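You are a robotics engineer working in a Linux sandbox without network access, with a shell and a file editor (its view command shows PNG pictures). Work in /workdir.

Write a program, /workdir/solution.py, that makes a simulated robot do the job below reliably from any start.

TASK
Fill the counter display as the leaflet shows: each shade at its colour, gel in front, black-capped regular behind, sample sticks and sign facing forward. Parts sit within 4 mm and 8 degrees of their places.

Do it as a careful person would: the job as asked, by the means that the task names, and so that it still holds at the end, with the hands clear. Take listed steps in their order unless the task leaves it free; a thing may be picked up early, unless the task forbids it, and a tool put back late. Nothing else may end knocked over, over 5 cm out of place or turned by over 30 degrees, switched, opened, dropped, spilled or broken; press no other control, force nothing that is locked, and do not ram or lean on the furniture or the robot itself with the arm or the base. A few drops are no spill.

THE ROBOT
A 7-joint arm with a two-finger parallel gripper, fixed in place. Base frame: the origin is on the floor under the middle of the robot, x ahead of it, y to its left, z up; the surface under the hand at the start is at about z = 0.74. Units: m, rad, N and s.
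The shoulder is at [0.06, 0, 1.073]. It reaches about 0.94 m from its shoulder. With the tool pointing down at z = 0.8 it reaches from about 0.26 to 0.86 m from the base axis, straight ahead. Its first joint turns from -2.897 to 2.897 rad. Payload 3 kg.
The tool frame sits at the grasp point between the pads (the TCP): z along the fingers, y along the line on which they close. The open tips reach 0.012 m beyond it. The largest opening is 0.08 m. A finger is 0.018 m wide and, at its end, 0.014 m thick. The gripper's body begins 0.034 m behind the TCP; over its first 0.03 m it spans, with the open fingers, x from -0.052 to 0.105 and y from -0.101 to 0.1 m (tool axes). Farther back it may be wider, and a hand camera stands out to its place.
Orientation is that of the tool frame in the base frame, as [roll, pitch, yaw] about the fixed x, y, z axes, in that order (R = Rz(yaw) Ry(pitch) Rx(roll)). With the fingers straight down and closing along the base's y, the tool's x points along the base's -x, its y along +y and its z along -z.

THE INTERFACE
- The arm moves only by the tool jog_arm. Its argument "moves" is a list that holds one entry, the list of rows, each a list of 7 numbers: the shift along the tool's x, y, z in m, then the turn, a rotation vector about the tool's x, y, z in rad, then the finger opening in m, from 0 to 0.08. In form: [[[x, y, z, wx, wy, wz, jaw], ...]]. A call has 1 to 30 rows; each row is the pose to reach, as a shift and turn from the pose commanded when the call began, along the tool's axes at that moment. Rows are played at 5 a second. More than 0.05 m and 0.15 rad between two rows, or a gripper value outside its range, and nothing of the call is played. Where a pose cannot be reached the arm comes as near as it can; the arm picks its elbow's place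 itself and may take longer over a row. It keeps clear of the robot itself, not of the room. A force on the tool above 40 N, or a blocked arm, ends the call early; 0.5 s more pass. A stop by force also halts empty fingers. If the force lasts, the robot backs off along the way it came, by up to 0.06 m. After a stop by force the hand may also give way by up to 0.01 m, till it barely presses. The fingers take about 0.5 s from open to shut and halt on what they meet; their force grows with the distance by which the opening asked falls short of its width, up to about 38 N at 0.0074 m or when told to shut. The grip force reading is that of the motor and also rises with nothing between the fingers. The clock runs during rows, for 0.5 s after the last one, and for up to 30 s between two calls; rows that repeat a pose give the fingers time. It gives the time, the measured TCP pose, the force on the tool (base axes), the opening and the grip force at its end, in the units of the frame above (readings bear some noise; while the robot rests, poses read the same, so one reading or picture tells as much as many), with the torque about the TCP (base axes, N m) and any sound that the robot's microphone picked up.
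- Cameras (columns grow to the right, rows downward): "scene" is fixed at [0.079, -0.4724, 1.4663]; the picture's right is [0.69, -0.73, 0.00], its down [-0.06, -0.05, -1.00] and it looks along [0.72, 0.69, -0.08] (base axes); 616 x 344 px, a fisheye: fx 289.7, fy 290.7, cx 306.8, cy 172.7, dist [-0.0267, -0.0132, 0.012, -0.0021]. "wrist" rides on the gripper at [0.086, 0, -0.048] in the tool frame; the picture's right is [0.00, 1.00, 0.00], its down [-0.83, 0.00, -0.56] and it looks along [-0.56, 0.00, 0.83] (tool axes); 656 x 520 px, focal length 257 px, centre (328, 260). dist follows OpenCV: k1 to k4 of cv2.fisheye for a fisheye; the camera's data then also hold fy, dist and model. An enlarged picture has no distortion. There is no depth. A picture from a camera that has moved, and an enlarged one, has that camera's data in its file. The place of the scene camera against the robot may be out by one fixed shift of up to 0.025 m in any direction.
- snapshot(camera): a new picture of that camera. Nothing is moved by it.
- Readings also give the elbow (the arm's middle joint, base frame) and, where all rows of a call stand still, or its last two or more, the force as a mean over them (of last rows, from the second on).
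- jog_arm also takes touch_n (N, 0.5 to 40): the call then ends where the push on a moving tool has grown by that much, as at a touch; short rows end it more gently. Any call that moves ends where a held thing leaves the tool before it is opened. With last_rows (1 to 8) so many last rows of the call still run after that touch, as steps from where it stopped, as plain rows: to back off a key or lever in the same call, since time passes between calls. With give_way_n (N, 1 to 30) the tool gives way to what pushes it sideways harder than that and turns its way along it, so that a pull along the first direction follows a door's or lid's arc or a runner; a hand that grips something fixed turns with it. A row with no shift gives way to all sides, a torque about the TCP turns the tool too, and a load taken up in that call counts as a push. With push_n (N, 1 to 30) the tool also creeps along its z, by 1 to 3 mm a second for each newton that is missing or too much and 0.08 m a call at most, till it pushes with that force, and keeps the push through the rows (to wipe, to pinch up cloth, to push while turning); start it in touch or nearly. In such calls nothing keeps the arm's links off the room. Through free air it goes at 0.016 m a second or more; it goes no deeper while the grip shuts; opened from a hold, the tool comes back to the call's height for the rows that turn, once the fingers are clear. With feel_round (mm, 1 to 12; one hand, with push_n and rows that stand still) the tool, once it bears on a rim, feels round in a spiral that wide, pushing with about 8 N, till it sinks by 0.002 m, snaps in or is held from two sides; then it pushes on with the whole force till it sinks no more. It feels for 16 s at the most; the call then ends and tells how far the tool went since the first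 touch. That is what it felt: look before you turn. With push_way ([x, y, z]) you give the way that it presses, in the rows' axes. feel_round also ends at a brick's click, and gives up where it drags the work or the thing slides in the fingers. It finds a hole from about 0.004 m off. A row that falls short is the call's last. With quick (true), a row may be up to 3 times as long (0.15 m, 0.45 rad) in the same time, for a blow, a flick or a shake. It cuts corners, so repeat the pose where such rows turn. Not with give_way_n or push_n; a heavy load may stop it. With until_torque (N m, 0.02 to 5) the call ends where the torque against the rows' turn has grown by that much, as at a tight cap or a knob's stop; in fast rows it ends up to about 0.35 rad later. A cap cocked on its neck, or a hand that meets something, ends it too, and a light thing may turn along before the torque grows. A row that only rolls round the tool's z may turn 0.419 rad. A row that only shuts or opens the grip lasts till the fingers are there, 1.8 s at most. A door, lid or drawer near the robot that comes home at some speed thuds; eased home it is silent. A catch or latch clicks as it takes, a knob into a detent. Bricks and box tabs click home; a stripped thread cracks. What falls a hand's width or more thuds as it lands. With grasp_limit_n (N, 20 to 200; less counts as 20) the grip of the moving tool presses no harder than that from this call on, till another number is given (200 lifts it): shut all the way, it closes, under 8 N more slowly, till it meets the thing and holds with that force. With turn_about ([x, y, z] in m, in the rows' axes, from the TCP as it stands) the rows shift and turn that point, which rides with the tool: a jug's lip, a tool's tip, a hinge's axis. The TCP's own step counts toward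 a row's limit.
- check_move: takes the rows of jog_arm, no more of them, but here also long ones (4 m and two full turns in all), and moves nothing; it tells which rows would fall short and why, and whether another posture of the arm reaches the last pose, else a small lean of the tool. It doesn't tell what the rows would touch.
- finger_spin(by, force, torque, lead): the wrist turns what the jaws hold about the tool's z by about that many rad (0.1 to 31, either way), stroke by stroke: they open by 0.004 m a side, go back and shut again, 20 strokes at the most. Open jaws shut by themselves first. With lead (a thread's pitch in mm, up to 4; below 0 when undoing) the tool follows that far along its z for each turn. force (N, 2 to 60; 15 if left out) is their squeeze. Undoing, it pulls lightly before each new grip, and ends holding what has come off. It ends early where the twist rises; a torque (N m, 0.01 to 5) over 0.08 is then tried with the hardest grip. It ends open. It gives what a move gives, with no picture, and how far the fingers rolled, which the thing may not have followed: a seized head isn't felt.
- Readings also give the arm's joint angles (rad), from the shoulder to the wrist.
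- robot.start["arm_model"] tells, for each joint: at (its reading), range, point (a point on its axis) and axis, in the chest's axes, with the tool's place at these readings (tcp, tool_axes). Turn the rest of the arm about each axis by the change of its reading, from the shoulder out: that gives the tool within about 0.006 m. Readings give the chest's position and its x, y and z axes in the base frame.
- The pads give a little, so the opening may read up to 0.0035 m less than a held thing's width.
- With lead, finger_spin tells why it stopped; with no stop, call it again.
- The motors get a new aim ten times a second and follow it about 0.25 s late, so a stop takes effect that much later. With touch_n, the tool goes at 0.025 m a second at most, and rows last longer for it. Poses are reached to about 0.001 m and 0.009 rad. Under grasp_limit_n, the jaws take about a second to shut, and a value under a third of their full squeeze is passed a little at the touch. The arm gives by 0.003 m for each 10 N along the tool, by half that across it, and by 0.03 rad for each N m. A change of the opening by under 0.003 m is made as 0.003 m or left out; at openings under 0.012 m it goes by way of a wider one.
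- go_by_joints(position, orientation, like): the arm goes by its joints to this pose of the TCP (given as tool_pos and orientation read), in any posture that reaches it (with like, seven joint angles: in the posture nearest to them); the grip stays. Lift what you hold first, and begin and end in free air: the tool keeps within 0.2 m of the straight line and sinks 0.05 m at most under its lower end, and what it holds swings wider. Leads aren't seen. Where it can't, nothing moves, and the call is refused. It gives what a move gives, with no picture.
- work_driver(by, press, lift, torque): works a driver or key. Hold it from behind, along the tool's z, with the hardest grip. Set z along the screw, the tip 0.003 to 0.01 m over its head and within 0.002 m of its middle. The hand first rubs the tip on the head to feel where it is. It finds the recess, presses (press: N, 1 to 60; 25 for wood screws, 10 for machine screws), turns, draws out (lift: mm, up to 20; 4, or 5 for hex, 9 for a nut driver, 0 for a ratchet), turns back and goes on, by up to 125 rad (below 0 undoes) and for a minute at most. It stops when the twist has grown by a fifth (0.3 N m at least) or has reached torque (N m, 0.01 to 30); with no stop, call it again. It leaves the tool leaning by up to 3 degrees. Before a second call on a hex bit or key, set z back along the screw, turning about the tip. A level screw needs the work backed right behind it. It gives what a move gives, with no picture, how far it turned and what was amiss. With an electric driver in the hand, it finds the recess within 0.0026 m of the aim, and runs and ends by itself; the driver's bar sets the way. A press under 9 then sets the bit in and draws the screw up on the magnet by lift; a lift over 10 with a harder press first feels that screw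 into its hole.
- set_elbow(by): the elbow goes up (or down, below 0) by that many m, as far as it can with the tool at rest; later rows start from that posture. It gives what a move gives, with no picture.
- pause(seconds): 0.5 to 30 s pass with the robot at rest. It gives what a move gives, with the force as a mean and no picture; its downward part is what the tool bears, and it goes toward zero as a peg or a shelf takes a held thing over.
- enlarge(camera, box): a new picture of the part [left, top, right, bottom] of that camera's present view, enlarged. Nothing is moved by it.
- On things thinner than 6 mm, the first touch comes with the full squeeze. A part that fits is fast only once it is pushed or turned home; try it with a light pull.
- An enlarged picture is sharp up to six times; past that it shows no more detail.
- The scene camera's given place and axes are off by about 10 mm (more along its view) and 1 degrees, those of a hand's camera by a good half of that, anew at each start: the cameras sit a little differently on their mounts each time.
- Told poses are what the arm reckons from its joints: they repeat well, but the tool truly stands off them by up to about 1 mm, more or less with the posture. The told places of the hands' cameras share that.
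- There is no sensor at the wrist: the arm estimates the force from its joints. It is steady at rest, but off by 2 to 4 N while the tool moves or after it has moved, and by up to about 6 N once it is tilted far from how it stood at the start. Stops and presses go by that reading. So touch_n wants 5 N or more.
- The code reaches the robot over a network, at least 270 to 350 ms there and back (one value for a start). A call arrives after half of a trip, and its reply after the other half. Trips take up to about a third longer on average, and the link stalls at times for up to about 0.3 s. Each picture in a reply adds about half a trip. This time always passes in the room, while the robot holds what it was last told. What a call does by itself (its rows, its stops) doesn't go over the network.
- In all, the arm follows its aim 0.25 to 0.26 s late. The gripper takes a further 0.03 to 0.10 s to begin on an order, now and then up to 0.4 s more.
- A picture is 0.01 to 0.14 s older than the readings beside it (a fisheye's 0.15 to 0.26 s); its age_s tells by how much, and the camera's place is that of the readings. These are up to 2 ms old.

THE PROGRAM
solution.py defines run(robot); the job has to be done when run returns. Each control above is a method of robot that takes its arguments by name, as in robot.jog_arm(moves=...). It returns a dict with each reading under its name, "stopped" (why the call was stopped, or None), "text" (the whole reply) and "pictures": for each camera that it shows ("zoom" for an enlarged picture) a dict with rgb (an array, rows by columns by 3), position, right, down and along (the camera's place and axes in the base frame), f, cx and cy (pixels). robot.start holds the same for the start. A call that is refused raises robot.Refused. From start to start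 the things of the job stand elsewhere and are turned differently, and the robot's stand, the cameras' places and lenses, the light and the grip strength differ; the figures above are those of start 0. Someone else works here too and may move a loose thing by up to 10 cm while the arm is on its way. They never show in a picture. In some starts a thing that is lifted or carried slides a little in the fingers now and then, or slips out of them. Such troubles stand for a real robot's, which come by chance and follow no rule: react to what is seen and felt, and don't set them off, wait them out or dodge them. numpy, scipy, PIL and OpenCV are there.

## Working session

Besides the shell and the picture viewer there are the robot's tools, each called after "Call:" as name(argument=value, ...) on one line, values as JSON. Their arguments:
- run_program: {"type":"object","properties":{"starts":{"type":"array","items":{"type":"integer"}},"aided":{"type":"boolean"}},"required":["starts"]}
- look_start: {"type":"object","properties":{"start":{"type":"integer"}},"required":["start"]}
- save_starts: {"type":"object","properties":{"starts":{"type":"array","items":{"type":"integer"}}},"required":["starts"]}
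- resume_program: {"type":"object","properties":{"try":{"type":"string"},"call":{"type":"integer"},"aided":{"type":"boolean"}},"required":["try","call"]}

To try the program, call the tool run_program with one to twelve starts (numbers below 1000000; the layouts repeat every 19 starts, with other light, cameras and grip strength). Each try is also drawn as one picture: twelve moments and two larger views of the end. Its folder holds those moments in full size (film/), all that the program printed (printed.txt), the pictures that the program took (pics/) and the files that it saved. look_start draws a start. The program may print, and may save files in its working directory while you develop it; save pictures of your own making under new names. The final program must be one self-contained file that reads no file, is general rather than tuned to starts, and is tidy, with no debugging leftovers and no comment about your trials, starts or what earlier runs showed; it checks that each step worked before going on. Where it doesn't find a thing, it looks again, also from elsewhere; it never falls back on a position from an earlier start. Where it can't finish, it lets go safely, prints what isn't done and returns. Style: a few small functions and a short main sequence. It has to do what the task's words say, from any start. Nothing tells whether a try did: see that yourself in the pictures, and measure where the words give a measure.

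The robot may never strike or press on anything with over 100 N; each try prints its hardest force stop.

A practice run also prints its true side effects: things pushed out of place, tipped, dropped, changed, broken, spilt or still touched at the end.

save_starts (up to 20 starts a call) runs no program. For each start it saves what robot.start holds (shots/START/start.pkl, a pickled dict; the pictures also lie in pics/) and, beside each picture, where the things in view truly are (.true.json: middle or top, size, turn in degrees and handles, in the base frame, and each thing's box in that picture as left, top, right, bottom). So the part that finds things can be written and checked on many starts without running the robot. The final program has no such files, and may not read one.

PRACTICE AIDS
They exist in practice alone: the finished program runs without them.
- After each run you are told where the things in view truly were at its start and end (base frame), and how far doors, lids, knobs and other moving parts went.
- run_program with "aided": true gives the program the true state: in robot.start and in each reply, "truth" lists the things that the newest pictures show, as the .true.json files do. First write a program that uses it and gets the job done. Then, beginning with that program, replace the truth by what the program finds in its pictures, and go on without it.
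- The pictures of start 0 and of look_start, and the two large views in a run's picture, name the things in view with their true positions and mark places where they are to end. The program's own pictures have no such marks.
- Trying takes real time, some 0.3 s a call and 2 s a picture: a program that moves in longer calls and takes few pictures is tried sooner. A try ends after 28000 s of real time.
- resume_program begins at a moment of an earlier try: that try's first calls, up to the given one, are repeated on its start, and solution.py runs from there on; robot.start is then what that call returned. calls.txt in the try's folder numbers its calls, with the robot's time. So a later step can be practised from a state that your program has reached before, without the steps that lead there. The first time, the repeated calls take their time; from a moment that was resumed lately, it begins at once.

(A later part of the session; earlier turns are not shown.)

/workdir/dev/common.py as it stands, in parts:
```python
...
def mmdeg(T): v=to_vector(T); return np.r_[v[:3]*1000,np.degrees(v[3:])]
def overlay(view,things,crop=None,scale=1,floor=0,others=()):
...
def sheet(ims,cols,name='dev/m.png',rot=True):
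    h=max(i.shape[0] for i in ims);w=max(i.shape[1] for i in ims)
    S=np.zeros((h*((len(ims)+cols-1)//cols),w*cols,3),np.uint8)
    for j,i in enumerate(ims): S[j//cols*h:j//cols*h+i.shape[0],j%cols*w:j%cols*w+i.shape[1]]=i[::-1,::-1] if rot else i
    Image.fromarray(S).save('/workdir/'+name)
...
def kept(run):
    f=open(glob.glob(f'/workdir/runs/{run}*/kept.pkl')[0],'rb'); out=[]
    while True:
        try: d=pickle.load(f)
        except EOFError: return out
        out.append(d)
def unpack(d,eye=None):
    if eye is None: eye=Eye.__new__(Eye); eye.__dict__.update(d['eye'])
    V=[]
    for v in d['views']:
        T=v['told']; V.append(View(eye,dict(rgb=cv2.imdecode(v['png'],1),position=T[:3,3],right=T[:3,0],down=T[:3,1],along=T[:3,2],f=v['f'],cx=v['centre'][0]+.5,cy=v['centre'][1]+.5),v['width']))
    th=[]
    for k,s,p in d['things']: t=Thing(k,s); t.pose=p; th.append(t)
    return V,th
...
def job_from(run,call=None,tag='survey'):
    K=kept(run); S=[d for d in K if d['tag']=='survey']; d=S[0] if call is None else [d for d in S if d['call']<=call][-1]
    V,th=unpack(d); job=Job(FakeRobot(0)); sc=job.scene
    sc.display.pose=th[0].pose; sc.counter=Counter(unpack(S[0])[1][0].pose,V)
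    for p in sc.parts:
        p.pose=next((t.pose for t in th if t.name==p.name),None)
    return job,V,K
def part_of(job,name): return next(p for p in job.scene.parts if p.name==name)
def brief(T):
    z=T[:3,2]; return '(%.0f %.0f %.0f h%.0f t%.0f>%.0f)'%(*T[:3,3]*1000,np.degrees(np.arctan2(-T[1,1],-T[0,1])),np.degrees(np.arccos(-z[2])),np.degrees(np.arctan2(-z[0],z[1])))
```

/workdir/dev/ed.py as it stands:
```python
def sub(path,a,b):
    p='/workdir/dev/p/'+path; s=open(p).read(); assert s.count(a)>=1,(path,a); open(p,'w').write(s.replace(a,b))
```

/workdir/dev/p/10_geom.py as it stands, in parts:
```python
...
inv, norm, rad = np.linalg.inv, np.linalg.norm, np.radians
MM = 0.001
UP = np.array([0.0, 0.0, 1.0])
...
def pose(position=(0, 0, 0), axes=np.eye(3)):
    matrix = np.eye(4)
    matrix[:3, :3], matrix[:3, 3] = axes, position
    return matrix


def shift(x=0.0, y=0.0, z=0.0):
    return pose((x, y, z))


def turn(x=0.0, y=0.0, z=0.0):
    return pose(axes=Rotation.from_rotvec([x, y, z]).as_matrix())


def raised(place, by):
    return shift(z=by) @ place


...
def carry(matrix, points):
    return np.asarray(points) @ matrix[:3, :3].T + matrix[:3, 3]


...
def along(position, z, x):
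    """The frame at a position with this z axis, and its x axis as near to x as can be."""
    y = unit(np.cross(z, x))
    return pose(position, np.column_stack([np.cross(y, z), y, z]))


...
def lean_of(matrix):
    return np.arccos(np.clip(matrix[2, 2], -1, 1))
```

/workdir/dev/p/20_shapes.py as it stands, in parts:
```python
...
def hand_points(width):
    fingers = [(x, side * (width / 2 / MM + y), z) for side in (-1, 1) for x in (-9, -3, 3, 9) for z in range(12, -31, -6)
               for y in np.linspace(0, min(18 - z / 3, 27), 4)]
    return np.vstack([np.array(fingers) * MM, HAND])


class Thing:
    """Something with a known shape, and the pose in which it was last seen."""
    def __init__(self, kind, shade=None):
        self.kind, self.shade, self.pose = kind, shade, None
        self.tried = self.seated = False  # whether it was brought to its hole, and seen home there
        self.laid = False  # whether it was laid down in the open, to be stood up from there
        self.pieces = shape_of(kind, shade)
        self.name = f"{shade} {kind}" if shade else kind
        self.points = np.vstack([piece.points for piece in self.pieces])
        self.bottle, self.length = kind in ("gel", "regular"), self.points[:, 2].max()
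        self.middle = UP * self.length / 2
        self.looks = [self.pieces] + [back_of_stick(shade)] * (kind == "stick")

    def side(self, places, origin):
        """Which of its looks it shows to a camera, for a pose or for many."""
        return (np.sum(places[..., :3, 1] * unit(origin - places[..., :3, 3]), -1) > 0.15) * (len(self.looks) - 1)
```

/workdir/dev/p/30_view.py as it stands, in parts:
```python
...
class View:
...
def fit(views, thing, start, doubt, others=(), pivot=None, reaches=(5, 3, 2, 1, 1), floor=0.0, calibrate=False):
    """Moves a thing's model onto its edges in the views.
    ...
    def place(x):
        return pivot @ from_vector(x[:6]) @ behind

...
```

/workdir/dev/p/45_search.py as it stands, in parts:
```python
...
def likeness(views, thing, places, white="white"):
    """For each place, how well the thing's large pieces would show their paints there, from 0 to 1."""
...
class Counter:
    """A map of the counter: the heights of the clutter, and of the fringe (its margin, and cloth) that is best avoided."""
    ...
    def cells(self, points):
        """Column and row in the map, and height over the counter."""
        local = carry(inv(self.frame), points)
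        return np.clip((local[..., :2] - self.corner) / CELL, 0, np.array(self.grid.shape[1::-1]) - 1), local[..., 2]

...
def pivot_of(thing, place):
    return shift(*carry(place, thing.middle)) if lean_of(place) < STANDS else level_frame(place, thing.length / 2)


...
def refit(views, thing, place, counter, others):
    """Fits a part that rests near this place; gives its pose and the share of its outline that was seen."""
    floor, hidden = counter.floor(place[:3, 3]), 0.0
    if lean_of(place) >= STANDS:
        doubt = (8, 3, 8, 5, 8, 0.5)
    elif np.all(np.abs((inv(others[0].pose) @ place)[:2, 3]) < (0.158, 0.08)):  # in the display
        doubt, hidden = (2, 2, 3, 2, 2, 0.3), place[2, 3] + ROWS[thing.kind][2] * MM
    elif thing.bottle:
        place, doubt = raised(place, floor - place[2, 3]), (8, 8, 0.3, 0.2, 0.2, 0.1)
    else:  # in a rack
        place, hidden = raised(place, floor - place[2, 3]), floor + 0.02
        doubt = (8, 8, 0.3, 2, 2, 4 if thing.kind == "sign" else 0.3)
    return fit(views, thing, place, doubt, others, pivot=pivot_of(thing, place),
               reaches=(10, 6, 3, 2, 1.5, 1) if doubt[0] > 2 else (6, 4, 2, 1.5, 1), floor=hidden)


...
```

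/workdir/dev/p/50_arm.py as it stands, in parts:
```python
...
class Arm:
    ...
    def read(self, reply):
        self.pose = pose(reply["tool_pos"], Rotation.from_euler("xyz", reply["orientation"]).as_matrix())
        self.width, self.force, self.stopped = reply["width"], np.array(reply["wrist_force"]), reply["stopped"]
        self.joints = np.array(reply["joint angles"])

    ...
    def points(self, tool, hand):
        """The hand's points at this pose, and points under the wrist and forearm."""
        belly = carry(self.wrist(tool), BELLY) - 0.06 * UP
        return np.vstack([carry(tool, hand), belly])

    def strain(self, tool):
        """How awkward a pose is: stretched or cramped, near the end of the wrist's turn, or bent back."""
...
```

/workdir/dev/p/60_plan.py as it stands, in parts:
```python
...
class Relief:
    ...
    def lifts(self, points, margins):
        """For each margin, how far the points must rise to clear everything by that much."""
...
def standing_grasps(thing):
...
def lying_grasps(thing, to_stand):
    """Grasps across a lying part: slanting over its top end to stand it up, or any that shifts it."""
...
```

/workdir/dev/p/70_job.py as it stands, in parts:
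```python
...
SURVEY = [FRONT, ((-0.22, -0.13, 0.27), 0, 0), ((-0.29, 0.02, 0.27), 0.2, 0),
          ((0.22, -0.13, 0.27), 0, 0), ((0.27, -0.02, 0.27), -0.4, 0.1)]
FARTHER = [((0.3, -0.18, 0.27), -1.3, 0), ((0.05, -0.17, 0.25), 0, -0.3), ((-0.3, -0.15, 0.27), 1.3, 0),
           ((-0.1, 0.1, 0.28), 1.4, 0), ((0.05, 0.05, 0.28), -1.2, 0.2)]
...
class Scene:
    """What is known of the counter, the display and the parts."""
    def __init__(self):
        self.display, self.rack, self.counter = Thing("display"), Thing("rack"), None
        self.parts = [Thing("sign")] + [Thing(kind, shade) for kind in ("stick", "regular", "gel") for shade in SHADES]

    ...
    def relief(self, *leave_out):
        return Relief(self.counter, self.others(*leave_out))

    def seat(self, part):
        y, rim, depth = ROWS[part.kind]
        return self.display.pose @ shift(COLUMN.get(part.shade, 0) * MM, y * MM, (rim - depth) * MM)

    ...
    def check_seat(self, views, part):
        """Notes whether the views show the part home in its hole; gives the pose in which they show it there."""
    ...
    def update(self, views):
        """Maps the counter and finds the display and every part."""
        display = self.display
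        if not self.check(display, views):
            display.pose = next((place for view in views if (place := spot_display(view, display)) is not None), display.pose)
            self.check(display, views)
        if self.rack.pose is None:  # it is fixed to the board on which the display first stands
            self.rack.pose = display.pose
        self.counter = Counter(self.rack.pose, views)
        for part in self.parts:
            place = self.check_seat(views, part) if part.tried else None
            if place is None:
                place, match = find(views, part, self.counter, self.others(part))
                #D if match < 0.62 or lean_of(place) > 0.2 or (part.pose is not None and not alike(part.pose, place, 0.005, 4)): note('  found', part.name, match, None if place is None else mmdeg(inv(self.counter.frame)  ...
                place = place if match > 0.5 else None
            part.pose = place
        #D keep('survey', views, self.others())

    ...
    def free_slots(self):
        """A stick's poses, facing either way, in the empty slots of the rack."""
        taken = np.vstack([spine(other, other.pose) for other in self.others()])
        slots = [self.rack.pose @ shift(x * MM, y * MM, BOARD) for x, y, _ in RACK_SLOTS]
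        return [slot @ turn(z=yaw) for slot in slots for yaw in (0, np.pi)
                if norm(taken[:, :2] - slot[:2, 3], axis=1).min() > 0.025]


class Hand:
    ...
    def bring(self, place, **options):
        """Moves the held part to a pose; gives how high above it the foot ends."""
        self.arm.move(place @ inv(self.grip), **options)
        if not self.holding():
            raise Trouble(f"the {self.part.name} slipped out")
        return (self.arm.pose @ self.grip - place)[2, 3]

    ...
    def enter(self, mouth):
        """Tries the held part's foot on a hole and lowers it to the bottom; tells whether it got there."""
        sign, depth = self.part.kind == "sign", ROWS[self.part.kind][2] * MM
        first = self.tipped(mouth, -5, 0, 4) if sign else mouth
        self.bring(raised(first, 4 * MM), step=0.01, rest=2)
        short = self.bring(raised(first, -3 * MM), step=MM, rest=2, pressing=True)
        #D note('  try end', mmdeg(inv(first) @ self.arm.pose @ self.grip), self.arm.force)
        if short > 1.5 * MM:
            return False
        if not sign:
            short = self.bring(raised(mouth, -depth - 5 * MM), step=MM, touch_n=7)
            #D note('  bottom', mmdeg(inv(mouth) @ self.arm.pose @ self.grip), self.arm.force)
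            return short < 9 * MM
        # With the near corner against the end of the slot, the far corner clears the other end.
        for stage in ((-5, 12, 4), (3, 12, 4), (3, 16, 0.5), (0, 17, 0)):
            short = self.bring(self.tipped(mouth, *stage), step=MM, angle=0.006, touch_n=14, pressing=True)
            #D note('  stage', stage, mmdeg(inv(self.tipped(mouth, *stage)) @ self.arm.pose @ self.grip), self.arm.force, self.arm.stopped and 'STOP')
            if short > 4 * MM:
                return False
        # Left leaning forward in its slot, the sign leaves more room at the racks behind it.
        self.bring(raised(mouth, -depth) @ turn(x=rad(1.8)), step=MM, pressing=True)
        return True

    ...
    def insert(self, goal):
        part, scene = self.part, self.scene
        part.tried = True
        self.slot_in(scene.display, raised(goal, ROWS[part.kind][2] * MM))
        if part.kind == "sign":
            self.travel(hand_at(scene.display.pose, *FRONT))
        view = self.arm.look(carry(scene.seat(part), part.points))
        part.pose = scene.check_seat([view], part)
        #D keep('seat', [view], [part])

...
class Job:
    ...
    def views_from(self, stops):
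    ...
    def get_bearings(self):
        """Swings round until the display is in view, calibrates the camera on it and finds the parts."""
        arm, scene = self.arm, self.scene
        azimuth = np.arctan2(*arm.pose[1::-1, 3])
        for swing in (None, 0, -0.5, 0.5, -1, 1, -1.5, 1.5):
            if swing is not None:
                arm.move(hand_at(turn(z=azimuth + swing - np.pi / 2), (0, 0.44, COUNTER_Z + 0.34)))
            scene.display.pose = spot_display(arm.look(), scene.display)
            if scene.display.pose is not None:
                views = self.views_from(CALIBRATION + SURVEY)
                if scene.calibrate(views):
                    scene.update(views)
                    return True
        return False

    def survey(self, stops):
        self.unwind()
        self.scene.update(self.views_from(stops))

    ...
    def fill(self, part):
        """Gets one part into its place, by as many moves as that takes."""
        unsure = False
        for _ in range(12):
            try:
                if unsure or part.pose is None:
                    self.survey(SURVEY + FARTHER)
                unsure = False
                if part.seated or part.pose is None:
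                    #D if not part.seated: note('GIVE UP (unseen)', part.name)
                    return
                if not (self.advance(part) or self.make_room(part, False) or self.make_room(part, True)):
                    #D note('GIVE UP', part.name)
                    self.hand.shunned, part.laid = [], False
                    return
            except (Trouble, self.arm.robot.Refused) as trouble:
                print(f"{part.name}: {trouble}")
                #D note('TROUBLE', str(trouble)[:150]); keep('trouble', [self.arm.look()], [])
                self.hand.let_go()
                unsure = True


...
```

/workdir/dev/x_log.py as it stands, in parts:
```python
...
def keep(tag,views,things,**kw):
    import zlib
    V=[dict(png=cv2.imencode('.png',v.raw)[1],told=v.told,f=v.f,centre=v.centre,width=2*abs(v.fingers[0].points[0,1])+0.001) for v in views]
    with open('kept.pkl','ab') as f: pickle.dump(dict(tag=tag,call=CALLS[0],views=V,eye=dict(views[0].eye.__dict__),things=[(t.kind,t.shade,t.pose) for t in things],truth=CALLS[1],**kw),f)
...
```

```bash
cd /workdir/dev; cat > t40.py <<'E'
exec(open('/workdir/dev/common.py').read())
for r in sys.argv[1:]:
    K=kept(r); S=[d for d in K if d['tag']=='survey']
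    for d in S[:1]+S[2::2]:
        V,th=unpack(d); sc=Scene(); sc.display.pose=th[0].pose; C=Counter(th[0].pose,V); sg=sc.parts[0]; oth=[t for t in th if t.kind!='sign']
        base=sc.seat(sg) if d is not S[0] else th[0].pose@shift(0,.152,.008); out=[]
        for lean in (0,3,-3):
            P,s=refit(V,sg,base@turn(x=rad(lean)),C,oth); e=mmdeg(inv(base)@P)
            out.append('%.2f/%.2f y%.1f z%.1f l%.1f'%(s,likeness(V,sg,[P])[0],e[1],e[2],e[3]))
        print(r[-2:],d['call'],len(V),' | '.join(out),flush=True)
E
(python3 t40.py 014_start43 012_start23 012_start25 013_start29 > /tmp/a.txt &  python3 t40.py 014_start45 014_start40  > /tmp/b.txt; wait); cat /tmp/a.txt /tmp/b.txt
```

```text
43 17 8 0.70/0.67 y2.3 z0.3 l0.9 | 0.70/0.68 y2.4 z0.2 l0.9 | 0.72/0.67 y1.8 z0.1 l0.6
43 119 10 0.42/0.30 y-0.7 z-3.4 l1.0 | 0.60/0.35 y0.3 z-0.1 l3.4 | 0.22/0.43 y-3.3 z0.6 l-3.0
43 269 10 0.43/0.28 y-2.2 z-2.6 l0.6 | 0.74/0.37 y0.1 z-0.3 l3.1 | 0.25/0.40 y-5.5 z1.3 l-5.5
43 383 10 0.59/0.34 y1.3 z-0.2 l3.5 | 0.60/0.33 y0.6 z-0.3 l3.5 | 0.21/0.43 y-3.4 z4.5 l-2.2
43 488 10 0.73/0.30 y0.5 z-0.1 l3.2 | 0.74/0.30 y0.5 z-0.1 l3.2 | 0.22/0.37 y-4.7 z3.5 l-3.3
23 71 8 0.68/0.69 y2.8 z0.3 l1.0 | 0.68/0.68 y2.9 z0.2 l1.1 | 0.71/0.68 y2.5 z0.1 l0.8
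23 352 5 0.04/0.16 y-0.1 z-0.1 l0.6 | 0.06/0.10 y-0.2 z-2.7 l2.8 | 0.04/0.24 y0.5 z-1.3 l-3.0
23 715 3 0.04/0.20 y-0.4 z-0.9 l-0.6 | 0.06/0.19 y0.6 z-1.8 l3.6 | 0.13/0.16 y0.2 z4.5 l-3.0
23 736 10 0.04/0.17 y-0.6 z-0.2 l0.2 | 0.07/0.14 y0.3 z-1.4 l3.2 | 0.09/0.22 y-0.1 z1.5 l-2.6
23 752 5 0.02/0.17 y-0.7 z-0.4 l-0.3 | 0.07/0.15 y0.1 z-1.8 l3.6 | 0.06/0.12 y-0.0 z1.2 l-3.7
23 770 3 0.01/0.21 y-0.1 z-0.6 l0.1 | 0.08/0.21 y-0.4 z-2.2 l2.6 | 0.10/0.18 y-0.2 z3.5 l-3.8
25 17 8 0.73/0.60 y1.2 z-0.1 l0.1 | 0.74/0.61 y1.2 z-0.2 l0.1 | 0.75/0.59 y1.0 z-0.3 l-0.1
25 438 3 0.84/0.43 y1.7 z-0.1 l3.8 | 0.80/0.45 y1.9 z0.5 l4.1 | 0.83/0.44 y1.3 z-0.2 l3.4
25 479 3 0.85/0.49 y1.9 z0.1 l4.0 | 0.85/0.48 y2.5 z0.8 l4.7 | 0.77/0.48 y1.6 z-0.3 l3.7
29 17 8 0.68/0.69 y2.5 z0.4 l0.9 | 0.67/0.70 y2.6 z0.3 l0.9 | 0.69/0.69 y2.2 z0.2 l0.7
45 17 8 0.72/0.61 y1.5 z-0.0 l0.4 | 0.69/0.62 y1.7 z-0.0 l0.5 | 0.69/0.60 y1.4 z-0.1 l0.4
45 163 10 0.75/0.33 y0.5 z0.0 l3.3 | 0.74/0.34 y0.6 z0.1 l3.4 | 0.28/0.19 y-7.6 z-3.3 l-6.5
45 340 10 0.48/0.23 y-1.7 z-3.5 l0.6 | 0.77/0.32 y0.5 z-0.1 l3.4 | 0.28/0.20 y-5.8 z-3.6 l-5.6
45 476 10 0.75/0.28 y0.1 z-0.4 l2.9 | 0.70/0.32 y1.2 z-0.0 l3.8 | 0.25/0.21 y-5.8 z-2.9 l-5.8
45 559 10 0.73/0.27 y0.4 z0.1 l3.2 | 0.77/0.27 y0.7 z0.2 l3.5 | 0.18/0.20 y-4.1 z-0.4 l-3.3
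40 17 8 0.79/0.68 y1.4 z-0.1 l0.3 | 0.79/0.68 y1.4 z-0.1 l0.3 | 0.79/0.67 y1.2 z-0.2 l0.2
40 101 10 0.85/0.33 y-0.1 z0.0 l3.0 | 0.86/0.33 y-0.1 z-0.0 l3.0 | 0.22/0.33 y-5.7 z5.1 l-4.3
40 200 10 0.82/0.33 y-0.1 z-0.0 l3.1 | 0.82/0.32 y-0.1 z-0.0 l3.1 | 0.23/0.40 y-6.2 z6.3 l-4.7
40 279 10 0.87/0.33 y0.3 z-0.1 l3.2 | 0.87/0.33 y0.3 z-0.1 l3.2 | 0.21/0.41 y-5.6 z4.5 l-4.7
40 480 10 0.84/0.29 y0.3 z0.1 l3.2 | 0.84/0.29 y0.3 z0.1 l3.2 | 0.23/0.40 y-5.1 z5.2 l-4.2
40 708 10 0.84/0.33 y0.3 z-0.0 l3.3 | 0.84/0.33 y0.3 z-0.0 l3.3 | 0.20/0.31 y-5.7 z3.9 l-4.5
40 809 10 0.85/0.29 y0.2 z0.0 l3.2 | 0.85/0.29 y0.2 z0.0 l3.2 | 0.21/0.28 y-6.0 z4.1 l-4.9
```

```bash
cd /workdir/dev; cat > /tmp/e15.py <<'E'
exec(open('/workdir/dev/ed.py').read())
J='70_job.py'
sub('45_search.py','''    return fit(views, thing, place, doubt, others, pivot=pivot_of(thing, place),
               reaches=(10, 6, 3, 2, 1.5, 1) if doubt[0] > 2 else (6, 4, 2, 1.5, 1), floor=hidden)
''','''    starts = [place]
    if thing.kind == "sign":  # in a slot, it leans either way
        starts = [along(place[:3, 3], UP, place[:3, 0]) @ turn(x=rad(lean)) for lean in (0, 3, -3)]
    reaches = (10, 6, 3, 2, 1.5, 1) if doubt[0] > 2 else (6, 4, 2, 1.5, 1)
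    return max((fit(views, thing, start, doubt, others, pivot_of(thing, start), reaches, hidden) for start in starts),
               key=lambda pair: pair[1])
''')
sub('20_shapes.py','''        self.kind, self.shade, self.pose = kind, shade, None
''','''        self.kind, self.shade, self.pose, self.seen = kind, shade, None, False
''')
sub('20_shapes.py','''    def side(self''','''    def sighted(self, place):
        """Notes where the latest look showed it; if nowhere, it still counts as an obstacle where it was."""
        self.seen, self.pose = place is not None, self.pose if place is None else place

    def side(self''')
sub(J,'''            part.pose = place
        #D keep('survey\'''','''            part.sighted(place)
        #D keep('survey\'''')
sub(J,'part.pose = scene.check_seat([view], part)','part.sighted(scene.check_seat([view], part))')
sub(J,'''        unsure = False
        for _ in range(12):
            try:
                if unsure or part.pose is None:
                    self.survey(SURVEY + FARTHER)
                unsure = False
                if part.seated or part.pose is None:
''','''        for _ in range(12):
            try:
                if not all(other.seen for other in [part, self.scene.sign]):
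                    self.survey(SURVEY + FARTHER)
                if part.seated or not part.seen or self.scene.sign.pose is None:  # no way is safe near an unseen sign
''')
sub(J,'''                unsure = True
''','''                part.seen = False
''')
sub(J,'''        self.parts = [Thing("sign")] + [''','''        self.sign = Thing("sign")
        self.parts = [self.sign] + [''')
sub(J,'''                    scene.update(views)
                    return True
''','''                    scene.update(views)
                    if not all(part.seen for part in scene.parts):
                        scene.update(views + self.views_from(FARTHER))
                    return True
''')
sub(J,'''        # Left leaning forward in its slot, the sign leaves more room at the racks behind it.
        self.bring(raised(mouth, -depth) @ turn(x=rad(1.8)), step=MM, pressing=True)
''','''        # Should it not stay upright, it sinks forward, which leaves more room at the racks behind it.
        self.bring(raised(mouth, -depth) @ turn(x=rad(0.3)), step=MM, pressing=True)
''')
sub(J,'''if not all(other.seen for other in [part, self.scene.sign]):''','''if not part.seen:''')
E
python3 /tmp/e15.py
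cat > t41.py <<'E'
exec(open('/workdir/dev/common.py').read())
r,call,n=sys.argv[1],int(sys.argv[2]),sys.argv[3]
job,V,K=job_from(r,call); sc=job.scene; sc.rack.pose=sc.counter.frame; arm=job.arm; F=inv(sc.rack.pose)
p=part_of(job,n); rel=sc.relief(p)
def why(T,w):
    pts=arm.points(T,hand_points(w)); cells,z=sc.counter.cells(pts); c,rw=np.rint(cells).astype(int).T
    lift=next(rel.lifts(pts,[0])); k=np.argmax(rel.grown[0][rw,c]-z)
    return '%s strain %.1f lift %.0f at %s tool %s'%(brief(F@T),arm.strain(T),lift*1000,(carry(F,pts[k])*1000).round(),(carry(inv(T),pts[k])*1000).round())
print(mmdeg(F@p.pose))
G=lying_grasps(p,True)
for g in G[8::10]: print('take',why(p.pose@g.tool,0.024))
for slot in sc.free_slots():
    if (F@slot)[0,0]<0:
        print('leave',why(slot@G[8].hold,0.016)); print('leave',why(slot@G[28].hold,0.016))
        for g in standing_grasps(p)[-2:-1]: print('   next',why(slot@g.tool,0.024))
E
python3 t41.py 014_start43 119 'pink stick'; grep "GIVE\|RESULT" ../runs/014_start4[03]/log.txt | cut -c9-
```

```text
[ 282.54 -264.4     3.8    51.87  -91.53  -91.36]
take (204 -217 20 h59 t50>-121) strain 0.0 lift -3 at [ 193. -241.    5.] tool [-9. 26. 12.]
take (204 -217 20 h59 t45>-121) strain 0.0 lift -3 at [ 192. -240.    5.] tool [-9. 26. 12.]
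take (204 -217 20 h59 t40>-121) strain 0.0 lift -3 at [ 191. -240.    5.] tool [-9. 26. 12.]
leave (-228 128 100 h-0 t40>-0) strain 1.1 lift 21 at [-211.    8.   65.] tool [115. -17. -50.]
leave (-228 128 100 h-0 t50>-0) strain 1.6 lift 33 at [-211.    6.   52.] tool [115. -17. -63.]
   next (-228 144 103 h180 t5>180) strain 0.0 lift -13 at [-264.  143.  121.] tool [ -3. -36. -18.]
leave (228 128 100 h-0 t40>-0) strain 0.4 lift -34 at [204.  67. 127.] tool [ 30.  24. -60.]
leave (228 128 100 h-0 t50>-0) strain 0.7 lift -3 at [206. -66.  95.] tool [ 128.   22. -146.]
   next (228 144 103 h180 t5>180) strain inf lift -13 at [192. 143. 121.] tool [ -3. -36. -18.]
014_start40/log.txt:[37] RESULT sign True
014_start40/log.txt:[133] GIVE UP pink stick
014_start40/log.txt:[133] RESULT pink stick False
014_start40/log.txt:[447] RESULT orange stick True
014_start40/log.txt:[675] RESULT yellow stick True
014_start40/log.txt:[726] RESULT green stick True
014_start40/log.txt:[775] GIVE UP blue stick
014_start40/log.txt:[775] RESULT blue stick False
014_start40/log.txt:[809] GIVE UP purple stick
014_start40/log.txt:[809] RESULT purple stick False
014_start43/log.txt:[37] RESULT sign True
014_start43/log.txt:[85] GIVE UP pink stick
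014_start43/log.txt:[85] RESULT pink stick False
014_start43/log.txt:[315] RESULT orange stick True
014_start43/log.txt:[348] GIVE UP (unseen) yellow stick
014_start43/log.txt:[348] RESULT yellow stick False
014_start43/log.txt:[398] RESULT green stick True
014_start43/log.txt:[454] GIVE UP blue stick
014_start43/log.txt:[454] RESULT blue stick False
014_start43/log.txt:[488] RESULT purple stick True
```

```bash
cd /workdir/dev; python3 t41.py 014_start45 524 'green stick' | grep -v t50; python3 t41.py 014_start43 488 'blue stick'| grep -v t50;  grep -v "try end\|bottom\|stage\|   to\|unwind\|found\|seat .* True\|  display" ../runs/014_start40/log.txt | cut -c1-110 | awk '{k=$2" "$3; if ($0 ~ / take \(/ && k==last) next; last=k; print}' | sed -n '8,200p' | grep -v "look\|held\|rack" | cut -c1-100
```

```text
[ 322.27 -263.52    3.27   52.57  -91.08  -90.63]
take (243 -217 19 h60 t45>-120) strain 0.0 lift -2 at [ 231. -241.    4.] tool [-9. 26. 12.]
take (243 -217 19 h60 t40>-120) strain 0.0 lift -2 at [ 230. -240.    4.] tool [-9. 26. 12.]
leave (-185 128 100 h0 t40>-0) strain 0.7 lift 21 at [-202.    8.   65.] tool [115.  17. -50.]
   next (-185 144 103 h180 t5>180) strain inf lift -17 at [-182.  262.  137.] tool [115.   3. -44.]
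leave (-228 128 100 h0 t40>-0) strain 0.6 lift 21 at [-211.    8.   65.] tool [115. -17. -50.]
   next (-228 144 103 h180 t5>180) strain inf lift -17 at [-225.  262.  137.] tool [115.   3. -44.]
leave (-271 128 100 h0 t40>-0) strain 0.5 lift -34 at [-208.   67.  127.] tool [ 30. -63. -60.]
   next (-271 144 103 h180 t5>180) strain inf lift -17 at [-281.  262.  137.] tool [115. -10. -44.]
leave (228 128 100 h0 t40>-0) strain 0.3 lift 20 at [211.   8.  65.] tool [115.  17. -50.]
   next (228 144 103 h180 t5>180) strain inf lift -20 at [190. 137. 128.] tool [ -9. -38. -24.]
leave (271 128 100 h0 t40>-0) strain 0.1 lift -29 at [268.  56. 120.] tool [ 42.   3. -62.]
   next (271 144 103 h180 t5>180) strain inf lift -30 at [184. 138. 138.] tool [ -9. -87. -34.]
[ 285.13 -223.26    3.63   53.77  -89.27  -89.14]
take (204 -180 20 h62 t45>-118) strain 0.0 lift -3 at [ 218. -158.    5.] tool [ -9. -26.  12.]
take (204 -180 20 h62 t40>-118) strain 0.0 lift -3 at [ 217. -158.    5.] tool [ -9. -26.  12.]
leave (-185 128 100 h-0 t40>-0) strain 1.2 lift 57 at [-84.  67. 127.] tool [  30. -101.  -60.]
   next (-185 144 103 h180 t5>180) strain 0.1 lift -17 at [-202.  262.  137.] tool [115. -17. -44.]
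leave (-228 128 100 h-0 t40>-0) strain 1.1 lift -24 at [-261.  -64.  109.] tool [ 141.   33. -130.]
   next (-228 144 103 h180 t5>180) strain 0.0 lift -17 at [-245.  262.  137.] tool [115. -17. -44.]
leave (-271 128 100 h-0 t40>-0) strain 1.0 lift -44 at [-275.  -68.  130.] tool [ 131.    4. -149.]
   next (-271 144 103 h180 t5>180) strain 0.0 lift -17 at [-254.  262.  137.] tool [115.  17. -44.]
leave (185 128 100 h-0 t40>-0) strain 0.6 lift 57 at [103.  67. 127.] tool [ 30.  82. -60.]
   next (185 144 103 h180 t5>180) strain 1.1 lift -64 at [173. 152.  90.] tool [  9. -12.  12.]
leave (228 128 100 h-0 t40>-0) strain 0.4 lift -34 at [204.  67. 127.] tool [ 30.  24. -60.]
   next (228 144 103 h180 t5>180) strain inf lift -64 at [216. 152.  90.] tool [  9. -12.  12.]
leave (271 128 100 h-0 t40>-0) strain 0.2 lift 32 at [274.  12.  60.] tool [115.  -3. -44.]
   next (271 144 103 h180 t5>180) strain inf lift -35 at [365. 168. 135.] tool [ 21.  94. -34.]
[43]   grip 12.20 [ 1.2 -0.2 -0.4] [ 0.39  0.99  0.06  1.3   0.3   0.41 -0.62]
[45] INJECTED DROP pink stick 15 34 [171.72   3.63 114.28   2.34  -0.02   0.03]
[45] TROUBLE the arm was stopped (injected)
[70] pink stick 3.20 take (220 -35 30 h-46 t0>113) leave (352 -261 21 h-123 t0>2)
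[76]   dip -4.92 [ 0.7 -0.5  3.8] False
[77]   grip 0.00 [ 1.3 -0.6  4.1] [ 0.58  0.8  -0.23  1.75  0.3   0.62  0.2 ]
[77] TROUBLE the fingers missed the pink stick
[101] pink stick 4.50 take (222 -36 28 h130 t0>-29) leave (352 -261 19 h57 t0>2)
[104] make room ['blue regular', 'yellow regular', 'pink gel']
[104] blue regular 0.34 take (205 66 82 h30 t8>30) leave (-320 -200 74 h90 t8>90)
[110]   grip 17.70 [-0.2 -0.3 -0.1] [ 0.56  0.88 -0.18  1.42  0.34  0.79 -1.09]
[115]   set down 1.20
[117] pink stick 3.13 take (222 -36 26 h-50 t30>130) leave (352 -261 17 h-123 t30>57)
[127]   dip -7.68 [ 0.3 -0.3 -0.4] False
[128]   grip 11.20 [ 0.2 -0.3 -0.3] [ 0.39  0.88 -0.07  1.52  0.19  0.97 -2.84]
[131]   set down 2.25
[133] GIVE UP pink stick
[133] RESULT pink stick False
[133] orange stick 2.06 take (-228 142 97 h-0 t27>0) leave (-66 32 133 h0 t25>0)
[140]   grip 12.20 [ 0.2 -0.4 -1. ] [ 1.29  0.93 -0.32  1.49  0.27  0.28  0.14]
[142] INJECTED DROP orange stick 23 28 [-66.01  32.47 114.36   0.04   0.05   0.03]
[142] TROUBLE the arm was stopped (injected)
[169] orange stick 5.81 take (-71 40 152 h9 t20>9) leave (-66 17 136 h-0 t40>-0)
[175]   dip -7.02 [ 0.9 -0.5 -0.3] False
[176]   grip 0.00 [ 0.9 -0.4 -0.5] [ 0.94  0.5  -0.1   2.03  0.33  0.24 -0.38]
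[176] TROUBLE the fingers missed the orange stick
[200] orange stick 7.14 take (-73 38 153 h9 t30>7) leave (-66 15 136 h-0 t50>0)
[206]   dip -7.22 [ 0.5 -0.4 -1. ] False
[207]   grip 0.00 [ 0.5 -0.4 -1. ] [ 0.8   0.5   0.09  2.11  0.47 -0.04 -0.56]
[207] TROUBLE the fingers missed the orange stick
[231] orange stick 2.36 take (-71 34 94 h-171 t70>9) leave (412 -249 14 h-128 t0>2)
[241]   dip -2.33 [ 0.9  0.  -1. ] False
[242]   grip 11.60 [ 0.9  0.  -1.1] [ 0.54  0.69  0.36  2.11  0.35 -0.33 -0.6 ]
[246]   set down -1.09
[248] orange stick 4.94 take (367 -214 30 h51 t40>-129) leave (-66 16 136 h-0 t50>0)
[254]   dip -4.45 [ 2.4 -0.4  1.4] True
[255]   grip 0.00 [ 2.3 -0.3  1.4] [ 0.33  0.73 -0.21  1.93 -0.87  0.76 -0.77]
[255] TROUBLE the fingers missed the orange stick
[279] orange stick 2.49 take (366 -216 18 h52 t47>-128) leave (-66 22 136 h-0 t40>0)
[280] make room ['yellow regular', 'purple regular', 'pink gel']
[280] yellow regular 1.00 take (345 -88 74 h-0 t8>-1) leave (-240 -160 74 h60 t8>60)
[286]   grip 17.70 [ 0.5 -0.2  0.4] [ 0.26  0.69 -0.11  1.8   0.29  0.56 -0.84]
[291]   set down 1.14
[293] orange stick 2.80 take (366 -216 18 h52 t42>-128) leave (-66 22 136 h-0 t45>0)
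[299]   dip -1.50 [1.6 0.6 1.8] True
[300]   grip 10.90 [1.7 0.4 1.7] [ 0.43  0.76 -0.31  1.93 -0.79  0.72 -0.81]
[399] TROUBLE the orange stick does not go in
[405]   set down 3.30
[429] orange stick 3.01 take (368 -217 17 h52 t43>-129) leave (-66 21 136 h-0 t45>-0)
[436]   dip -2.47 [ 0.6 -1.2  2.6] True
[437]   grip 10.90 [ 0.4 -1.5  2.3] [ 0.26  0.74 -0.13  1.91 -0.94  0.81 -0.74]
[447] RESULT orange stick True
[447] yellow stick 0.61 take (271 140 97 h0 t23>0) leave (-22 33 133 h-0 t20>-0)
[453]   grip 12.20 [-0.5 -1.  -0.1] [ 0.21  1.08  0.25  1.13 -0.03  0.56 -0.47]
[455] INJECTED DROP yellow stick 15 32 [212.72   5.35 115.56   3.45  -0.01   0.06]
[455] TROUBLE the arm was stopped (injected)
[480] yellow stick 2.15 take (251 -24 23 h-3 t0>173) leave (392 -221 15 h-124 t0>2)
[486]   dip -3.15 [ 0.1 -0.7 -0.6] True
[487]   grip 11.20 [ 0.2 -0.8 -0.5] [ 0.26  0.86  0.08  1.61 -0.12  0.71 -0.33]
[491]   set down 0.12
[493] yellow stick 4.33 take (325 -177 17 h57 t40>-123) leave (-22 17 136 h-0 t50>-0)
[500]   dip -5.14 [1.1 0.5 2.3] True
[501]   grip 10.90 [1.3 0.3 2. ] [ 0.27  0.72 -0.05  1.93 -0.95  0.77 -0.75]
[591] TROUBLE the yellow stick does not go in
[597]   set down -2.74
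[623] yellow stick 4.33 take (327 -178 17 h57 t39>-123) leave (-22 17 136 h0 t50>-0)
[630]   dip -5.07 [ 1.3 -1.   2.3] True
[631]   grip 10.90 [ 1.6 -1.1  1.9] [ 0.35  0.72 -0.15  1.93 -0.87  0.73 -0.8 ]
[675] RESULT yellow stick True
[675] green stick 0.97 take (-185 140 97 h0 t18>-1) leave (22 33 133 h-0 t15>-0)
[681]   grip 12.20 [ 0.  -0.4 -0.5] [ 1.22  0.93 -0.32  1.42  0.33  0.52  0.01]
[683] INJECTED DROP green stick 6 29 [-185.    145.48  104.48    3.99    0.03    0.1 ]
[683] TROUBLE the arm was stopped (injected)
[710] green stick 0.97 take (-185 140 97 h0 t17>-0) leave (22 33 133 h-0 t15>-0)
[716]   grip 12.20 [ 0.1 -0.7 -1.4] [ 1.06  0.89 -0.11  1.44  0.04  0.48  0.18]
[726] RESULT green stick True
[726] blue stick 0.97 take (-271 140 97 h-0 t19>1) leave (66 32 133 h-0 t15>-0)
[732]   grip 12.20 [ 0.6 -0.9 -0.4] [ 1.32  0.99 -0.34  1.3   0.28  0.57  0.18]
[735] INJECTED DROP blue stick 20 32 [  65.93 -150.08  104.09   -0.05   -0.01   -0.01]
[735] TROUBLE the arm was stopped (injected)
[762] blue stick 1.37 take (62 -169 16 h22 t15>-158) leave (391 -262 16 h-126 t15>54)
[768]   dip -1.45 [-0.2 -0.2  1.9] True
[769]   grip 11.20 [0.  0.  1.2] [ 0.94  0.54 -0.33  2.29  0.06  0.56 -0.59]
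[773]   set down -0.54
[775] GIVE UP blue stick
[775] RESULT blue stick False
[775] purple stick 1.60 take (185 140 97 h0 t24>-0) leave (110 33 133 h-0 t20>0)
[782]   grip 12.20 [-0.7 -0.3  0. ] [ 0.57  0.95 -0.1   1.35  0.42  0.45 -0.61]
[784] INJECTED DROP purple stick 9 25 [185.64  62.35 115.72   4.49  -0.28   0.01]
[784] TROUBLE the arm was stopped (injected)
[809] GIVE UP purple stick
[809] RESULT purple stick False
[809] end cpu 185.40
```

```bash
cd /workdir/dev; awk -F'[][]' '$2>=348 && $2<=408' ../runs/014_start45/log.txt | grep "try end\|bottom\|display" | cut -c1-100; echo;  awk -F'[][]' '$2>=631 && $2<=675' ../runs/014_start40/log.txt | grep "try end\|bottom\|held" | cut -c1-100; cat > t42.py <<'E'
exec(open('/workdir/dev/common.py').read())
ims=[]
for r,calls in (('014_start45',(222,352)),('014_start40',(304,505))):
    for d in kept(r):
        if d['tag']=='held' and any(abs(d['call']-c)<=2 for c in calls):
            V,th=unpack(d); p=th[0]; t=next((t for n,t in d['truth'].items() if n.startswith(p.shade+' sample')),None)
            print(r,d['call'],'est',carry(p.pose,p.middle).round(4)*1000,'lean %.1f'%np.degrees(lean_of(p.pose)),t['centre'],t['tilt'],'grip',mmdeg(inv(V[0].tool)@p.pose))
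            ims.append(overlay(V[0],th))
sheet(ims,2)
E
python3 t42.py
```

```text
[352]   display 0.98 [ 0.76 -0.69 -0.07]
[354]   try end [-0.9   0.62 -0.69  0.36  0.27  0.03] [0.6 0.2 4.5]
[357]   try end [ 0.32  0.26 -0.43  0.13  0.18 -0.04] [-0.9 -0.6  4.9]
[360]   try end [-0.1   0.62 -0.84  0.13  0.04 -0.09] [ 0.9 -0.3  4.8]
[363]   display 0.97 [-0.09  0.12  0.21]
[365]   try end [-0.31  0.28 -0.76 -0.02  0.14  0.04] [-0.1  0.5  4.7]
[368]   try end [-0.21  0.17 -0.94  0.09 -0.03 -0.11] [ 0.1 -1.3  5. ]
[371]   try end [-0.36  0.19 -1.04  0.09 -0.03 -0.11] [ 0.1 -1.1  5.4]
[374]   display 0.97 [ 0.09 -0.04 -0.04]
[376]   try end [-0.01  0.39 -1.21  0.23  0.15 -0.13] [0.2 1.1 3.2]
[379]   try end [-0.1   0.47 -1.04  0.06 -0.07  0.38] [0.4 0.6 4.7]
[382]   try end [ 0.7  -0.24 -0.95  0.   -0.2  -0.13] [ 0.1 -0.1  5.2]
[385]   display 0.97 [ 0.06 -0.1  -0.06]
[387]   try end [ 0.39  0.34 -1.1   0.13 -0.04 -0.2 ] [-0.2 -0.3  5.3]
[390]   try end [-0.11  0.18 -1.    0.13 -0.04 -0.2 ] [-0.3 -0.3  4.8]
[393]   try end [ 0.21  0.64 -1.1   0.14 -0.12  0.36] [-0.8 -0.3  4.8]
[396]   display 0.97 [-0.23  0.29  0.02]
[398]   try end [ 0.15  0.95 -1.18  0.38 -0.01  0.02] [-0.1  0.5  4.9]
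[401]   try end [ 0.18  0.26 -1.06 -0.14 -0.15 -0.09] [ 0.6 -0.2  6.6]
[404]   try end [-0.29  0.53 -2.62  0.15  0.07  0.09] [0.5 0.3 2.1]
[405]   bottom [ -0.67   0.53 -13.78   0.38  -0.01   0.02] [ 1.1 -1.1  1.5]

[635]   held 0.70 [-0.72 -0.17  0.37  0.11  0.26 -0.11]
[637]   try end [-0.53 -0.39 -0.74  0.25  0.2   0.14] [ 0.2 -0.7  2.1]
[640]   try end [ 0.15  0.99 -0.61  0.37 -0.17 -0.25] [ 0.7 -0.8  2.9]
[643]   try end [ 0.56  0.48 -0.72  0.31 -0.17 -0.2 ] [ 0.8 -1.2  1.4]
[646]   held 0.75 [-0.42  0.04  0.04 -0.    0.75 -0.01]
[648]   try end [-0.44  0.27 -0.47  0.09  0.1   0.1 ] [ 0.2 -0.4  2.3]
[651]   try end [ 1.07 -0.02 -0.62 -0.14 -0.3   0.  ] [ 0.6 -0.9  2.4]
[654]   try end [-0.21  0.58 -2.3  -0.08  0.1  -0.02] [ 0.8  0.2 -1.5]
[655]   bottom [  0.15   0.34 -10.54  -0.77   0.03   0.12] [ 1.2 -0.7 -1.7]
[658]   held 0.69 [-0.09 -0.06  0.11 -0.01 -0.25  0.02]
[660]   try end [ 0.55  0.52 -0.43  0.31 -0.09 -0.22] [ 1.  -1.5  3.4]
[663]   try end [ 0.62  0.59 -0.33  0.31 -0.09 -0.22] [ 0.4 -1.3  3.4]
[666]   try end [ 0.24  0.35 -0.45  0.2  -0.08 -0.15] [-0.1 -2.   4.8]
[669]   held 0.76 [-0.26  0.04 -0.02  0.01  0.65 -0.04]
[671]   try end [ 0.74  0.85 -1.69 -0.46 -0.23  0.06] [ 0.7  0.2 -1.4]
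[672]   bottom [  0.11   0.72 -12.37  -0.86   0.1    0.12] [ 1.   0.6 -1.7]
014_start45 222 est [548.5 450.5 891.2] lean 0.4 [0.548, 0.452, 0.891] 3 grip [  49.57    0.04   76.89  104.34 -104.36  -37.58]
014_start45 352 est [547.6 451.3 891.1] lean 0.6 [0.547, 0.453, 0.891] 3 grip [  50.      0.58   76.59  104.39 -104.26  -37.24]
014_start40 304 est [516.7 481.2 891.7] lean 0.2 [0.518, 0.483, 0.892] 5 grip [  58.48   -0.17   69.27  100.97 -100.96  -41.65]
014_start40 505 est [549.5 452.4 891.1] lean 0.5 [0.548, 0.452, 0.892] 3 grip [ 62.26   0.34  67.08  97.38 -97.23 -45.47]
```

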